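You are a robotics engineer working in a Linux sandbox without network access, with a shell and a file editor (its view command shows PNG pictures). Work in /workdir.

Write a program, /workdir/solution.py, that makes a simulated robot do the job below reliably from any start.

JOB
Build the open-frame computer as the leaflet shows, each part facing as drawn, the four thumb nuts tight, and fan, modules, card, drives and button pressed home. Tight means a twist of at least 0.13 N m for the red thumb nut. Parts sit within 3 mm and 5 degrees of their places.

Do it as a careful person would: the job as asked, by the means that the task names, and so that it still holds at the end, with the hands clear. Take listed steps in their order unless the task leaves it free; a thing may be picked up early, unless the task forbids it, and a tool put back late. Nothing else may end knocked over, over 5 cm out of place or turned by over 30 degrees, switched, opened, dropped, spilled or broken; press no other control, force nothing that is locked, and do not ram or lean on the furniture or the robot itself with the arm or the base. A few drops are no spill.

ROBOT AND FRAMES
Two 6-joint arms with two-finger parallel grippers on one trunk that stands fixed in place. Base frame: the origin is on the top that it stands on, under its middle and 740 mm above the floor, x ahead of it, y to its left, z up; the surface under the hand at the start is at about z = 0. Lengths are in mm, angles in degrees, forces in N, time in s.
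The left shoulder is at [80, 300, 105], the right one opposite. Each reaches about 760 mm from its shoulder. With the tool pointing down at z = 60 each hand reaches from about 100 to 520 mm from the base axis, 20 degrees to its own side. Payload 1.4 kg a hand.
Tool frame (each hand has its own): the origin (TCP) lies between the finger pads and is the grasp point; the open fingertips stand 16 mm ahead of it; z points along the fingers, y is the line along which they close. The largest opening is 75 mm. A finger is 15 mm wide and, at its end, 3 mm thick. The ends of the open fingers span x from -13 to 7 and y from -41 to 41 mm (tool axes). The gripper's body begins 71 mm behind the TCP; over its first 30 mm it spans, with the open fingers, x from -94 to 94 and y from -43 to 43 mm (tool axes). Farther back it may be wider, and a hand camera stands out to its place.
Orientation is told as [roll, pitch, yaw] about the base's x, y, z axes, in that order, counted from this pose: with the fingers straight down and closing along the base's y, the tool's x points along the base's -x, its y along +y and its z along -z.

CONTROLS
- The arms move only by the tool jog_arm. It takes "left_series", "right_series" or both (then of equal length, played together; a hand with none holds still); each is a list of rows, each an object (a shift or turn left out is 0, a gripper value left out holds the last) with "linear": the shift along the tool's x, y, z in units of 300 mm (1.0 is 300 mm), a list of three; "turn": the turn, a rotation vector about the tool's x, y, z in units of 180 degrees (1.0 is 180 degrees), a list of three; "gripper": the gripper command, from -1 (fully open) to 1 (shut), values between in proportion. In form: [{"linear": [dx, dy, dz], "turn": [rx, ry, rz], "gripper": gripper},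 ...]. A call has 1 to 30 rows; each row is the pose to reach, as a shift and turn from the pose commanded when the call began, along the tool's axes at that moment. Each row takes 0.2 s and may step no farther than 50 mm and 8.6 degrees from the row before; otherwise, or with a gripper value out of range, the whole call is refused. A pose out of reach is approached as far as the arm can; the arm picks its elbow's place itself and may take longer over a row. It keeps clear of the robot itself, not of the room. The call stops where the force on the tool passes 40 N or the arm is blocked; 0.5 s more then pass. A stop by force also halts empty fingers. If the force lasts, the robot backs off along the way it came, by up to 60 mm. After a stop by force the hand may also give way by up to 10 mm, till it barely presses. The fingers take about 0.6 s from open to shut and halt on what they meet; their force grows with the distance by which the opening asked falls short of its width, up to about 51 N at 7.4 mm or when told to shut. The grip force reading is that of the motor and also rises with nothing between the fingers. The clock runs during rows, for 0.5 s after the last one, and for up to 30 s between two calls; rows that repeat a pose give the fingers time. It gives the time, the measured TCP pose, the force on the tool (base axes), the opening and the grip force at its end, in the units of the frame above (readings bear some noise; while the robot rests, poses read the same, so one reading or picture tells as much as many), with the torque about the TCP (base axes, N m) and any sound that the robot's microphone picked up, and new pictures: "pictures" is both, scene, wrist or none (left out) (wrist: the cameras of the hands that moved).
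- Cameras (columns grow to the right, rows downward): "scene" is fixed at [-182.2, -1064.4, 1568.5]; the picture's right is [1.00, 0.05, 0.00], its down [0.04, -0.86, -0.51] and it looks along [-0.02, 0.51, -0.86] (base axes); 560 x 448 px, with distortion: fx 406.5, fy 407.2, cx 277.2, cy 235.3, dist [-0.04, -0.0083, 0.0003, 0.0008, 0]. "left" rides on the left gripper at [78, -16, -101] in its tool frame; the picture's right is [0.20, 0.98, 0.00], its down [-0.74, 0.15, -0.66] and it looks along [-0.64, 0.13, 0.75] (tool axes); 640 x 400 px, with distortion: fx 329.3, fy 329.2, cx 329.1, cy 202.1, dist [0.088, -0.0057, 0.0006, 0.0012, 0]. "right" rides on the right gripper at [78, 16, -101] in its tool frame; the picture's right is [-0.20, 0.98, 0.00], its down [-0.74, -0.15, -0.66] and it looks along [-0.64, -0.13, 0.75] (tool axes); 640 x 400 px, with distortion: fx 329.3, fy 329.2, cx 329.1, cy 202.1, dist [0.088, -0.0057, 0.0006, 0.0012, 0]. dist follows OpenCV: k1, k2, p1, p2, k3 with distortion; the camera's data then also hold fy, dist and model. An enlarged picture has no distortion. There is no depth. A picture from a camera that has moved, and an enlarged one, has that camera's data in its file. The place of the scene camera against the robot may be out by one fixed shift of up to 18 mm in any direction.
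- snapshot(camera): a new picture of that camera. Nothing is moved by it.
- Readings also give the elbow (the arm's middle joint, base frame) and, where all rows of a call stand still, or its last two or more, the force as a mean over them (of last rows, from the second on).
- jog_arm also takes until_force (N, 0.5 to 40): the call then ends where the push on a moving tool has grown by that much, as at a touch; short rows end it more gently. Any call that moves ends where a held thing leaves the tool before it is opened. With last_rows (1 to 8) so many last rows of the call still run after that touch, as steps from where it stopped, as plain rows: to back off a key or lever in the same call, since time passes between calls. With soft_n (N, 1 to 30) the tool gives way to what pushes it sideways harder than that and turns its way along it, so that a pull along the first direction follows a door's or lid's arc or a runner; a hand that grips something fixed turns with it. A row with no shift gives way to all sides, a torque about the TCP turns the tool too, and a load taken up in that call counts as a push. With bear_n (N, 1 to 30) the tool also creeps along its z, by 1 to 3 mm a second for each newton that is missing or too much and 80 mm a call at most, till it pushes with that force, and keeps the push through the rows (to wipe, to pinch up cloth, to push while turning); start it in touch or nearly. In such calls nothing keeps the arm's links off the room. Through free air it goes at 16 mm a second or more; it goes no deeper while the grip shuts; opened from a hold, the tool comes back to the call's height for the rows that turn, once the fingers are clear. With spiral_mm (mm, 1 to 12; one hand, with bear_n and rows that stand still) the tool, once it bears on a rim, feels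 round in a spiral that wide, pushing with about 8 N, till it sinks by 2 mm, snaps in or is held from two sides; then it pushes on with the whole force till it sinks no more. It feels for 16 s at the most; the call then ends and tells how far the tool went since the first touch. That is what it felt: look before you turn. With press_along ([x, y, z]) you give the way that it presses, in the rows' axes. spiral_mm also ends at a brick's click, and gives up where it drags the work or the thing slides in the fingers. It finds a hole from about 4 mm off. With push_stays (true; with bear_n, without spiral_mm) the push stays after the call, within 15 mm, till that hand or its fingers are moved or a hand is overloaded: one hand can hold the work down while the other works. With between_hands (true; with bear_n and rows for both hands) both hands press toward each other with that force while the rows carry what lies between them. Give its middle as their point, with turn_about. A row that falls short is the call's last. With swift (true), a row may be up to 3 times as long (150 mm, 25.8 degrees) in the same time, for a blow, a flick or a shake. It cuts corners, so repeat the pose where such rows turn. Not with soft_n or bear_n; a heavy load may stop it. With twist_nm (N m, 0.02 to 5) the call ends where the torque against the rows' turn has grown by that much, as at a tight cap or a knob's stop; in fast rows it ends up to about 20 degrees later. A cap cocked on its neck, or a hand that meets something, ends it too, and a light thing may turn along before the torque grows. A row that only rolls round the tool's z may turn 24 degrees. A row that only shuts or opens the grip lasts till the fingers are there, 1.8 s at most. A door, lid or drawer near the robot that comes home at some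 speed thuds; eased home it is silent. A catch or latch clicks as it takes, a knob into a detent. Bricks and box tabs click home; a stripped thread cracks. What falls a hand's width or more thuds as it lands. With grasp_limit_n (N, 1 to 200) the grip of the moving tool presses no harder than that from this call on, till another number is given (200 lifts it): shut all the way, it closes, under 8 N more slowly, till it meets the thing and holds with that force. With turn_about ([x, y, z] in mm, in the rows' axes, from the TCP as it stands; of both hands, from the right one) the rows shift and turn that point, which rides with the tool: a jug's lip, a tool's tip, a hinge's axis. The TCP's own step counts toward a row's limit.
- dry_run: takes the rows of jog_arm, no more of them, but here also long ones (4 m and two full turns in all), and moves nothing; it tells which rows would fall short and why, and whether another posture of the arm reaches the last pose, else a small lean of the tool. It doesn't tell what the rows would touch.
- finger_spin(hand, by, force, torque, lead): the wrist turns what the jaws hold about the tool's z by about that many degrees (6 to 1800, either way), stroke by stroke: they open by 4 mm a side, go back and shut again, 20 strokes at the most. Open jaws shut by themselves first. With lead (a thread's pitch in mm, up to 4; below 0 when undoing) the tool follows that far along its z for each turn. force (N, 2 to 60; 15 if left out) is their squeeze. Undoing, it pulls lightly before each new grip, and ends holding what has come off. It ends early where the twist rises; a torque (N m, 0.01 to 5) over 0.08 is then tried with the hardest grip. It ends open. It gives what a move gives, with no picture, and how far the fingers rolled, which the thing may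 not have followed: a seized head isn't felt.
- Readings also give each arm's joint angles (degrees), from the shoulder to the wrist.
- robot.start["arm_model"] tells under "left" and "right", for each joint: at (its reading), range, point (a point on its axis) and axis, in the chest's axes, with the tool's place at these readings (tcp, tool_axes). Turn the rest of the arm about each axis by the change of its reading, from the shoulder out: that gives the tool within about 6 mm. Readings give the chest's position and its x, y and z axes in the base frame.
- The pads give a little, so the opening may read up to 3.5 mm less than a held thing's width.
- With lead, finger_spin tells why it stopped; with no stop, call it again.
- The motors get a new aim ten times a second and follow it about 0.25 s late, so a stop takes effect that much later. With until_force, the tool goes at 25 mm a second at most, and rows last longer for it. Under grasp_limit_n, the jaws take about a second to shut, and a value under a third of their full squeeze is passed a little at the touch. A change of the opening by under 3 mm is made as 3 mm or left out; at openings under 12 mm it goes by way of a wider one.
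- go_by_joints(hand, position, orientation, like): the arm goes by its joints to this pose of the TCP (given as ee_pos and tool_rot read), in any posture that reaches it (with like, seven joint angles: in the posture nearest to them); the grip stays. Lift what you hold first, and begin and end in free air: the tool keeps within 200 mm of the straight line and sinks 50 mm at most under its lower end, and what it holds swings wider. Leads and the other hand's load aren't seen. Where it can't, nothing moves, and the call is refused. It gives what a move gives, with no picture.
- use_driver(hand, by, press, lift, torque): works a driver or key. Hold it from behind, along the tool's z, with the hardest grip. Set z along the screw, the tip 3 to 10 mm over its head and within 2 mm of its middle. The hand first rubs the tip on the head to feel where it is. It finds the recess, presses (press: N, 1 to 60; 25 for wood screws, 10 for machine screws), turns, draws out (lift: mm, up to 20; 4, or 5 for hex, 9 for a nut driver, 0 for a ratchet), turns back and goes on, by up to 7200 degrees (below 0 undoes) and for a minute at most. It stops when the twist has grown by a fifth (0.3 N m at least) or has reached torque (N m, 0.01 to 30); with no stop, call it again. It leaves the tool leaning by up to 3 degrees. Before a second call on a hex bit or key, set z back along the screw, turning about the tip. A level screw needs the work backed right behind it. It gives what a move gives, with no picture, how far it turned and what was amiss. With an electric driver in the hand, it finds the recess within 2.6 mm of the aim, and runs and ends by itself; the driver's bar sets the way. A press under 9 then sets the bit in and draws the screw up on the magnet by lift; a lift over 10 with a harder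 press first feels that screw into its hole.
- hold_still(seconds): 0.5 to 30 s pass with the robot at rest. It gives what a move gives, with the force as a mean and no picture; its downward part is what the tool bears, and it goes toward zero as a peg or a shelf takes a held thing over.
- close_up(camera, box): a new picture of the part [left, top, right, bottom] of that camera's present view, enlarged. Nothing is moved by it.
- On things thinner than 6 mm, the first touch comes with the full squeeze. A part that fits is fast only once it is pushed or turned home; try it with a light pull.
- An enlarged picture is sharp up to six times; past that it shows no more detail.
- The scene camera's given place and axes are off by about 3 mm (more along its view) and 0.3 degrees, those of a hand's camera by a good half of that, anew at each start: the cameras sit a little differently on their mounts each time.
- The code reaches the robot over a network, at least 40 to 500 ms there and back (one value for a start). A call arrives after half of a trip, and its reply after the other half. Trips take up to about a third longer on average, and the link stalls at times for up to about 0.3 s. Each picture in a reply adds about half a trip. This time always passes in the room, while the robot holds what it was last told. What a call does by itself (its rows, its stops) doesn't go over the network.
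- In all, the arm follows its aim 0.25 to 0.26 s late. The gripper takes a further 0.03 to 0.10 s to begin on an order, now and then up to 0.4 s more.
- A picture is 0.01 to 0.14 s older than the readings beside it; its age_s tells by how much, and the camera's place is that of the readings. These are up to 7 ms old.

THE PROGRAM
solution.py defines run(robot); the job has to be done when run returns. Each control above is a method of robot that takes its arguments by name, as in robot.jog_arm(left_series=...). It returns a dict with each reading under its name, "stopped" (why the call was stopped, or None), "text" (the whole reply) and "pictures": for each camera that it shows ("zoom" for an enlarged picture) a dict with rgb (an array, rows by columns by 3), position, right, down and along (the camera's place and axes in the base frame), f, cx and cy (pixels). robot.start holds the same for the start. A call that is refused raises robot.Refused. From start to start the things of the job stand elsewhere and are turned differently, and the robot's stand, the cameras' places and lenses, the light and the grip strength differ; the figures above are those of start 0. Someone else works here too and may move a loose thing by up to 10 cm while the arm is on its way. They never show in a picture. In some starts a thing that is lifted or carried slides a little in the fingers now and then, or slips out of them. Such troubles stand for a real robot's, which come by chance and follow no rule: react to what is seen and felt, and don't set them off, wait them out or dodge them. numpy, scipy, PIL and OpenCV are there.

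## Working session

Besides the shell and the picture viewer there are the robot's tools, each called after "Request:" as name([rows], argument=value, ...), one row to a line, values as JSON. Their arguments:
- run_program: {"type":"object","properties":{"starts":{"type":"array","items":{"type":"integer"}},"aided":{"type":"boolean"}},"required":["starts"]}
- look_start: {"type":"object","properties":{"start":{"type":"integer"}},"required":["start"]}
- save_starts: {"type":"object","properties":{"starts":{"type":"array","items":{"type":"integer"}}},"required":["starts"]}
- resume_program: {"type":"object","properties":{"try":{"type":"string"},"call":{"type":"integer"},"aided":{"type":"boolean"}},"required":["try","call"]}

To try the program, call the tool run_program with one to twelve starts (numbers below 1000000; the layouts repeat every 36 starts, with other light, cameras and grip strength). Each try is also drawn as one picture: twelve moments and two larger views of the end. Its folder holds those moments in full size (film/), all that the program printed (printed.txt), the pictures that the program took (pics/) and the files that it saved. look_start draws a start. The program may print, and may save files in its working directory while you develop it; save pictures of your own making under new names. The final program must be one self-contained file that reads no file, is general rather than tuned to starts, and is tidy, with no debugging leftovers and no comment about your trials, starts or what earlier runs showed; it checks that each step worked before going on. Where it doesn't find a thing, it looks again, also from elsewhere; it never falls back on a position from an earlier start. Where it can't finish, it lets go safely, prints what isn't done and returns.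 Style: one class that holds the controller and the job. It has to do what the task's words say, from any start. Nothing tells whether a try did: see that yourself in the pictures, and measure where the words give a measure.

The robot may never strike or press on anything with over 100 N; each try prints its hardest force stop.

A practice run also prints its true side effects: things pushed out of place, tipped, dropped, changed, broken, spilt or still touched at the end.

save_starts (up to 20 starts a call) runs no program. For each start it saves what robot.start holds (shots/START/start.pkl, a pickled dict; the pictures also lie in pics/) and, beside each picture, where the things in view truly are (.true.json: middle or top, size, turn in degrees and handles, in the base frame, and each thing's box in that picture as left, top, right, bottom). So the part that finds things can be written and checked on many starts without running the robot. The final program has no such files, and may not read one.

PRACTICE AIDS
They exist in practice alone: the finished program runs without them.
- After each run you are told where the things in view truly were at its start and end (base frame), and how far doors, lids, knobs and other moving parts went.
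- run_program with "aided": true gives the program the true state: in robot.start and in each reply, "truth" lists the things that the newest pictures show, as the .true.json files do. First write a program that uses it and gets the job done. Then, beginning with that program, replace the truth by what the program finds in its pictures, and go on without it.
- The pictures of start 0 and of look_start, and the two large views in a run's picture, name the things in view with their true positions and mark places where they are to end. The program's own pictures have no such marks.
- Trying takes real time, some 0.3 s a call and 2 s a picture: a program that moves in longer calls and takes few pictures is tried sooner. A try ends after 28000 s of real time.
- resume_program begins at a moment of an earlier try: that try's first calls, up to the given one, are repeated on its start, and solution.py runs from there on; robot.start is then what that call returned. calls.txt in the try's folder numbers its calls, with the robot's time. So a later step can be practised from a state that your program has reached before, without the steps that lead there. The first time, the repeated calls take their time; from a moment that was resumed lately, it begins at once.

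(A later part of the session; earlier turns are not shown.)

```bash
cd /workdir; wc -l src/*.py dev/*.py; ls; ls runs | tail -20
```

```text
   145 src/a_geom.py
   201 src/b_shapes.py
   181 src/c_vision.py
   114 src/c_wspot.py
    97 src/d_parts.py
   484 src/e_ctrl.py
   156 src/f_find.py
   136 src/g_plan.py
   228 src/h_hand.py
    79 src/i_nuts.py
    74 src/j_job.py
     2 src/z_dev.py
   119 dev/base.py
    39 dev/calib.py
  1897 dev/core.py
   120 dev/harness.py
    74 dev/models.py
    16 dev/plot.py
    12 dev/rect.py
    34 dev/rough.py
    13 dev/t1.py
    10 dev/t2.py
     8 dev/t3.py
     5 dev/t4.py
    47 dev/t5.py
    23 dev/t6.py
    17 dev/t7.py
    13 dev/t8.py
    40 dev/t9.py
   176 dev/vis.py
  4560 total
cal.py
colours.py
det0.py
det1.py
dev
ed.py
feas.py
jl.py
k0.py
lagfit.py
last.sh
mk.sh
mont.py
pics
rect.py
runs
see.py
shots
show.py
solution.py
src
start0
summ.py
tab.py
029_start21
030_start21
031_start21
032_start21
033_start21
034_start21
035_start21
036_start36
036_start37
036_start38
036_start39
036_start40
036_start41
036_start42
036_start43
036_start44
036_start45
036_start46
036_start47
rep
```

```bash
cd /workdir; cat src/a_geom.py src/b_shapes.py
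```

```text
"""Builds the open-frame computer.

Every part has a small solid model. The hand cameras fit these models to their pictures, and a Kalman
filter turns the fits into the places of the parts and the errors of the arms' readings. Moves are planned
in joint space against the same models. Lengths are in mm, joint angles in degrees.
"""
import functools
import itertools
from collections import Counter
from types import SimpleNamespace as Record

import cv2
import numpy as np
from scipy.linalg import block_diag
from scipy.ndimage import distance_transform_edt
from scipy.spatial.distance import cdist
from scipy.spatial.transform import Rotation

# ---------------------------------------------------------------- rigid motions

DEG = np.pi / 180
EYE = np.eye(4)


def pose(R=np.eye(3), p=(0, 0, 0)):
    T = np.eye(4)
    T[:3, :3], T[:3, 3] = R, p
    return T


def spin(vector):
    return cv2.Rodrigues(np.array(vector, float))[0]


def at(x=0., y=0., z=0., yaw=0., pitch=0., roll=0.):
    return pose(spin([0, 0, yaw * DEG]) @ spin([0, pitch * DEG, 0]) @ spin([roll * DEG, 0, 0]), (x, y, z))


def inv(T):
    return np.linalg.inv(T)


def apply(T, points):
    shift = T[..., :3, 3]
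    return np.asarray(points, float) @ np.swapaxes(T[..., :3, :3], -1, -2) + (shift if T.ndim == 2 else shift[:, None])


def nudge(T, step):
    """T moved by a shift and a rotation vector along its own axes."""
    return T @ pose(spin(step[3:]), step[:3])


def between(A, B):
    """The step with which nudge takes A to B."""
    D = inv(A) @ B
    return np.r_[D[:3, 3], Rotation.from_matrix(D[:3, :3]).as_rotvec()]


def adjoint(T):
    """Carries a small step given in the frame T over to the frame that T is given in."""
    A = np.kron(np.eye(2), T[:3, :3])
    A[:3, 3:] = np.cross(T[:3, 3], T[:3, :3].T).T
    return A


def spread(shift, turn):
    """A covariance of steps from deviations in mm and degrees."""
    return np.diag(np.r_[np.ones(3) * shift, np.ones(3) * turn * DEG] ** 2)


def norm(v):
    return np.linalg.norm(v, axis=-1)


# ---------------------------------------------------------------- the arm

DOWN = at(pitch=180)
LINKS = [((0, 0, 0), 2), ((20, 0, 0), 1), ((0, 0, 264), 1), ((245, 0, 60), 1), ((74, 0, 0), 2), ((0, 0, 0), 0)]
FLANGE = at(166.3, 0, -44, pitch=90)
LOW = np.array([-140, -80, -64, -88, -88, -118.])
HIGH = np.array([140, 118, 85, 88, 88, 118.])
FRICTION = np.array([[-.4, 0, 0, -.55, -.68, -.76], [.4, 0, 0, .55, .68, .76]])
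FRICTION_BY_LOAD = np.array([[0, -1.3, -1.25, -2.4, -2, -2], [0, .93, .9, 1.8, 2, 2]])
SCATTER = np.array([.1, .3, .45, .2, .1, .1])
STIFFNESS = np.array([80, 80, 80, 10, 10, 10]) * 1000 * DEG
FINGER = [(-71, -94, 7, 2, 28), (-52, -67.5, 5.1, 3.8, 25.1), (-10.4, -28.5, 5.35, .67, 7.6), (15, -6.3, 5.7, 0, 2.93),
          (16, -3, 4, 0, 2)]
OPEN = 75.


def chain(base, q):
    """The frames of the six links and of the tool, for any number of postures."""
    q = np.asarray(q, float) * DEG
    T, frames = base, []
    for joint, (offset, axis) in enumerate(LINKS):
        link = np.tile(pose(p=offset), q.shape[:-1] + (1, 1))
        a, b = (axis + 1) % 3, (axis + 2) % 3
        link[..., a, a] = link[..., b, b] = np.cos(q[..., joint])
        link[..., b, a] = np.sin(q[..., joint])
        link[..., a, b] = -link[..., b, a]
        T = T @ link
        frames.append(T)
    return np.stack(frames + [T @ FLANGE], -3)


def posture(base, tool):
    """The joint angles for tool poses; NaN where they are too far."""
    T = inv(base) @ tool @ inv(FLANGE)
    x, y, z = np.moveaxis(T[..., :3, 3], -1, 0)
    swing = np.arctan2(y, x)
    c, s = np.cos(swing)[..., None], np.sin(swing)[..., None]
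    out, across = c * T[..., 0, :3] + s * T[..., 1, :3], c * T[..., 1, :3] - s * T[..., 0, :3]
    pitch = np.arctan2(-T[..., 2, 0], out[..., 0])
    pitch = np.where(pitch < -2, pitch + 2 * np.pi, pitch)
    r, h = np.hypot(x, y) - 20 - 74 * np.cos(pitch), z + 74 * np.sin(pitch)
    d, upper, fore = np.hypot(r, h), 264, np.hypot(245, 60)
    with np.errstate(invalid='ignore'):
        shoulder = np.pi / 2 - np.arctan2(h, r) - np.arccos((upper ** 2 + d * d - fore ** 2) / (2 * upper * d))
        elbow = np.pi / 2 + np.arctan2(60, 245) - np.arccos((upper ** 2 + fore ** 2 - d * d) / (2 * upper * fore))
    return np.stack([swing, shoulder, elbow, pitch - shoulder - elbow, np.arcsin(np.clip(across[..., 0], -1, 1)),
                     np.arctan2(-across[..., 2], across[..., 1])], -1) / DEG


def jacobian(frames, T):
    """The step of the frame T, riding on the tool, for a degree of each joint."""
    axes = np.array([frames[j][:3, axis] for j, (_, axis) in enumerate(LINKS)]) * DEG
    return np.c_[np.cross(axes, T[:3, 3] - frames[:6, :3, 3]) @ T[:3, :3], axes @ T[:3, :3]].T


def hand_balls(width, side):
    """Balls (x, y, z, radius) that fill the fingers, the gripper and its camera."""
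    balls = []
    for z in (14.5, 10, 4, -3, -11, -21, -34, -49, -64):
        back, front, thick = (np.interp(z, [f[0] for f in FINGER], [f[k] for f in FINGER]) for k in (1, 2, 4))
        r = thick / 2
        for x in np.linspace(back + r, front - r, 4):
            balls += [(x, sign * (width / 2 + r), z, r * (1 if z > -15 else 1.15)) for sign in (-1, 1)]
    balls += [(x, y, -88, 23) for x in (-74, -44, -14) for y in (-36, 0, 36)]
    balls += [(-44, 0, -120, 40), (-44, 0, -160, 42), (30, -8 * side, -118, 14), (78, -16 * side, -103, 25)]
    return np.array(balls)


ARM_BALLS = ([(1, (0, 0, z), 46) for z in (0, 70, 135, 200, 264)] + [(2, (x, 0, 60), 42) for x in (60, 120, 180, 245)]
             + [(3, (37, 0, 0), 40), (3, (74, 0, 55), 42)])

# ---------------------------------------------------------------- solid models

COLOURS = dict(wood=(165, 115, 65), pcb=(32, 105, 56), black=(42, 42, 42), hole=(14, 14, 14), blue=(40, 85, 155),
               cream=(215, 205, 180), yellow=(225, 185, 50), plate=(172, 172, 170), white=(215, 212, 200),
               red=(165, 25, 15), purple=(95, 50, 140), orange=(215, 115, 45), green=(65, 160, 70),
               grey=(108, 108, 108), steel=(150, 150, 150), teal=(22, 48, 54))
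INK = .03


def prism(outline, z0, z1, colour, weight=1., T=EYE, top=None, circle=None):
    """A convex solid. Its weight tells how much its edges count in a fit."""
    outline = np.array(outline, float)
    return Record(foot=outline, top=outline if top is None else np.array(top, float), z=(z0, z1), colour=colour,
                  weight=weight, T=T, circle=circle, bevel=0.)


def oblong(x0, x1, y0, y1):
    return [(x0, y0), (x1, y0), (x1, y1), (x0, y1)]


def box(x, y, length, width, *rest):
    return prism(oblong(x - length / 2, x + length / 2, y - width / 2, y + width / 2), *rest)


def rounded(bevel, solid):
    """The box with its edges taken off."""
    solid.bevel = bevel
    return solid


def disc(x, y, r, *rest):
    a = np.arange(16) * np.pi / 8
    return prism(np.c_[x + 1.01 * r * np.cos(a), y + 1.01 * r * np.sin(a)], *rest, circle=(x, y, r))


def ticks(length, step):
    n = max(int(length / step + .4), 1)
    return (np.arange(n)[:, None] + .5) / n


def solid_edges(s, step):
    """For each edge, rows of point, tangent and radius; a radius marks the outline of a cylinder."""
    (z0, z1), runs = s.z, []
    if s.bevel:
        low, high = np.r_[s.foot[0], z0], np.r_[s.foot[2], z1]
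        cores = [(low + cut, high - cut) for cut in s.bevel * (1 - np.eye(3))]
        return [run for a, b in cores for run in solid_edges(prism(oblong(a[0], b[0], a[1], b[1]), a[2], b[2], ''), step)]
    levels = [(s.top, z1)] if z1 - z0 < .3 else [(s.foot, z0), (s.top, z1)]

    def line(a, b, radius=0.):
        u = ticks(norm(b - a), step)
        runs.append(np.c_[a + u * (b - a), 0 * u + (b - a) / norm(b - a), 0 * u + radius])

    if s.circle:
        x, y, r = s.circle
        a = ticks(max(6.3 * r, 16 * step), step) * 2 * np.pi
        runs += [np.c_[x + r * np.cos(a), y + r * np.sin(a), z + 0 * a, -np.sin(a), np.cos(a), 0 * a, 0 * a]
                 for _, z in levels]
        for sign in (-1, 1)[:2 * len(levels) - 2]:
            line(np.r_[x, y, z0], np.r_[x, y, z1], sign * r)
    else:
        for i in range(len(s.foot)):
            for ring, z in levels:
                line(np.r_[ring[i - 1], z], np.r_[ring[i], z])
            if len(levels) > 1:
                line(np.r_[s.foot[i], z0], np.r_[s.top[i], z1])
    return [np.c_[apply(s.T, rows[:, :3]), rows[:, 3:6] @ s.T[:3, :3].T, rows[:, 6]] for rows in runs]


def shape(solids, step=.8):
    """Prepares solids for ray casting (planes), for fitting (edge points) and for planning (boxes)."""
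    planes, edges, corners, boxes = [], [np.zeros((0, 10))], [], []
    for k, s in enumerate(solids):
        foot, top = np.insert(s.foot, 2, s.z[0], 1), np.insert(s.top, 2, s.z[1], 1)
        n = np.cross(np.roll(foot, -1, 0) - foot, top - foot)
        n = np.r_[n / norm(n)[:, None], [[0, 0, 1], [0, 0, -1]]]
        d = (n * np.r_[foot, top[:1], foot[:1]]).sum(1)
        if s.bevel:
            a, b = np.nonzero(np.triu(np.abs(n @ n.T) < .5))
            n, d = np.r_[n, (n[a] + n[b]) / 2 ** .5], np.r_[d, (d[a] + d[b] - s.bevel) / 2 ** .5]
        n = n @ s.T[:3, :3].T
        planes.append(np.c_[n, d + n @ s.T[:3, 3], np.full(len(n), k)])
        own = np.r_[foot, top]
        corners.append(apply(s.T, own))
        if s.z[1] - s.z[0] > .3:
            boxes.append((s.T @ pose(p=(own.min(0) + own.max(0)) / 2), np.ptp(own, axis=0) / 2))
        for rows in solid_edges(s, step) if s.weight else ():
            edges.append(np.c_[rows, np.tile([k, s.weight, len(edges)], (len(rows), 1))])
    planes, corners = np.concatenate(planes).astype(np.float32), np.concatenate(corners)
    owner = planes[:, 4].astype(int)
    hull = np.concatenate([apply(T, list(itertools.product(*(np.linspace(-h, h, int(h / 9) + 2) for h in half))))
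                           for T, half in sorted(boxes, key=lambda b: -np.sort(b[1])[1:].prod())[:3]])
    return Record(normals=planes[:, :3], offsets=planes[:, 3], owner=owner,
                  first=np.searchsorted(owner, np.arange(len(solids))), edges=np.concatenate(edges), hull=hull,
                  names=np.array([s.colour for s in solids]), colours=np.array([COLOURS[s.colour] for s in solids], float),
                  sharp=np.array([not s.bevel for s in solids]), middle=(corners.min(0) + corners.max(0)) / 2,
                  radius=norm(np.ptp(corners, axis=0)) / 2,
                  box_poses=np.array([b[0] for b in boxes]), box_halves=np.array([b[1] for b in boxes]))


def gripper_shape(width, weight=0.):
    solids = [box(-42, 0, 104, 110, -110, -68, 'black', 0)]
    for sign in (-1, 1):
        rings = [oblong(back, front, *sorted(sign * (width / 2 + np.array([gap, thick]))))
                 for _, back, front, gap, thick in FINGER]
        solids += [prism(rings[k], FINGER[k][0], FINGER[k + 1][0], 'black', weight * (k > 0), top=rings[k + 1])
                   for k in range(4)]
    return shape(solids)


CORNERS = [(-1, -1), (1, 1), (-1, 1), (1, -1)]
HOLES = [(94.3 * a, 77.3 * b) for a, b in CORNERS]
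POSTS = [(-33, 8.1), (77.2, 8.1)]
SOCKET = (22.1, 8.1)
SLOTS = [(16, -42), (16, -62)]
CARD_SLOT = (-69.1, 14.1)
BOARD_X = -52
BAYS = [(133.7, 40.3), (93.6, 40.3)]
RING = (113.7, -55)
PLATE_Z = 16.
STUD = 30.


def frame_solids():
    solids = [box(0, 0, 336, 195.4, -5.4, 0, 'plate'), disc(*RING, 19, 0, 16.2, 'black'),
              disc(*RING, 10.6, 16.2, 16.2 + INK, 'hole', .5)]
    for (x, y), top in zip(HOLES, (STUD, STUD, STUD - 4, STUD - 4)):
        solids += [disc(BOARD_X + x, y, 2, 0, top - 2, 'steel'), disc(BOARD_X + x, y, .8, top - 2, top, 'steel', 0)]
    for x, y in BAYS:
        solids += [box(x, y, 15.6, 78.6, 0, 24.1, 'black'), box(x, y, 10.5, 73.8, 24.1, 24.1 + INK, 'hole', .5)]
    return solids


def board_solids():
    sx, sy = SOCKET
    solids = [box(0, 0, 203, 170, -1.6, 0, 'pcb'), box(sx, sy, 45, 45, 0, 2.9, 'cream'),
              prism([(-9.1, -23), (1.3, -23), (-9.1, -12.6)], 0, INK, 'yellow'),
              box(22.1, 49.9, 64.2, 15.2, 0, 19.8, 'black', .3), box(*CARD_SLOT, 9.1, 91.6, 0, 10, 'blue')]
    for x, y in HOLES:
        solids += [disc(x, y, 5.1, 0, INK, 'white', 2), disc(x, y, 2.65, 0, 2 * INK, 'steel')]
    for x, y in SLOTS:
        solids += [box(x, y, 140.6, 8.5, 0, 7.15, 'black'), box(x, y, 136.1, 4, 7.15, 7.15 + INK, 'hole', .3)]
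    for a, b in CORNERS:
        solids += [box(sx + 21 * a, sy + 15.25 * b, 3.2, 7.1, 2.9, 5.5, 'cream', .5),
                   box(sx + 15.25 * a, sy + 21 * b, 7.1, 3.2, 2.9, 5.5, 'cream', .5)]
    for x, y in POSTS:
        solids += [disc(x, y, 4, 0, 11.6, 'steel', 0), disc(x, y, 2, 11.6, 24.5, 'steel', .5),
                   disc(x, y, .8, 24.5, 26.5, 'steel', 0)]
    for k in range(4):
        solids += [disc(-22.1 - 8 * k, 48.2, 3, 0, 7.5, 'steel', 0), disc(-22.1 - 8 * k, 48.2, 2.8, 7.5, 7.5 + INK, 'white', .5)]
    return solids + [box(x, 74.3, length, 22, 0, height, 'steel', .5)
                     for x, length, height in ((-36.1, 18, 23.7), (-12, 20, 29.7), (14, 20, 29.7), (40.1, 18, 17.7))]


def cut_square(half, cut):
    return [(cut - half, -half), (half, -half), (half, half), (-half, half), (-half, cut - half)]


def sink_solids():
    solids = [box(0, 0, 54.9, 56, 4.2, 29.6, 'steel'), box(0, 0, 128, 15.9, 4.2, 6.3, 'black', 1.5),
              box(0, 0, 30, 30, 0, 4.2, 'steel', 0)]
    for a in (-1, 1):
        solids += [disc(55 * a, 0, 3, 6.3, 6.3 + INK, 'steel', 2), disc(23.5 * a, 23.5 * a, 2, 29.6, 35, 'steel', .5)]
    return solids


def card_solids():
    solids = [rounded(1.4, box(0, -3.75, 17.8, 142.5, 11.4, 70.5, 'black')), box(0, .5, 1.6, 85, 0, 11.4, 'yellow', 0),
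              box(0, -44.2, 12.3, 48.3, 70.5, 70.5 + INK, 'green', 2), box(0, 68.1, 17.8, 1.3, 11.6, 76, 'steel', .5)]
    face = at(8.9, yaw=90, roll=90)
    for y in (-40, 22.5):
        solids += [disc(y, 39.4, 25.25, 0, INK, 'green', 1, face), disc(y, 39.4, 22.6, 0, 2 * INK, 'black', 1, face)]
    return solids


SHAPES = dict(
    frame=shape(frame_solids(), 1.5),
    board=shape(board_solids(), 1.5),
    spacer=shape([disc(0, 0, 6.5, 0, 16, 'white'), disc(0, 0, 2.5, 16, 16 + INK, 'grey')]),
    nut=shape([disc(0, 0, 8.8, 6.4, 20, 'red'), disc(0, 0, 6.1, 0, 6.4, 'red'), disc(0, 0, 2.3, 20, 20 + INK, 'hole')]),
    button=shape([disc(0, 0, 10.05, 0, 13.1, 'black'), disc(0, 0, 13.5, 13.1, 21.2, 'steel'),
                  disc(0, 0, 9.5, 21.2, 23.2, 'green')]),
    chip=shape([prism(cut_square(19, 5.1), 0, 1.5, 'pcb'), prism(cut_square(16.1, 8), 1.5, 4.4, 'steel'),
                prism([(-11.2, -11.2), (-.9, -11.2), (-11.2, -.9)], 4.4, 4.4 + INK, 'yellow')]),
    sink=shape(sink_solids()),
    fan=shape([box(0, 0, 56, 56, 0, 15, 'black'), disc(0, 0, 26.3, 15, 15 + INK, 'teal', .5),
               disc(0, 0, 7.5, 15, 15 + 2 * INK, 'white', 0)]
              + [disc(23.6 * a, 23.6 * b, 2.2, 15, 15 + INK, 'hole', 2) for a, b in CORNERS]),
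    module=shape([box(0, 0, 133, 6.55, 8.4, 34, 'white'), box(46.6, 0, 30, 6.9, 26.8, 34.3, 'purple', 2),
                  box(0, 0, 133, 1.3, 0, 8.4, 'yellow', .3)]),
    card=shape(card_solids()),
    drive=shape([box(0, 0, 6.75, 70, 6, 100, 'blue'), box(0, 27.6, 7.4, 15.4, 94.5, 100.3, 'orange', 2),
                 box(0, -6, 6.75, 58, 0, 6, 'black', .5), box(0, 61.7, 56.4, 61, 0, INK, 'white', 1, at(3.38, yaw=90, roll=90))]),
    chip_stand=shape([box(0, 0, 48, 48, 0, 3, 'black'), box(0, 0, 26, 26, 3, 14, 'black', 0)]),
    module_stand=shape([box(0, 0, 152, 70, 0, 10.5, 'grey')]),
    card_stand=shape([box(0, 0, 60, 120, 0, 15, 'grey')]),
    drive_stand=shape([box(0, 0, 80, 90, 0, 22, 'grey')]),
    board_stand=shape([box(0, 0, 136, 140, 0, 20, 'grey', 0)]),
    leaflet=shape([box(0, -3, 420, 6, 0, 297, 'white', 1, at(0, -96, 0, roll=-27))], 3),
)
```

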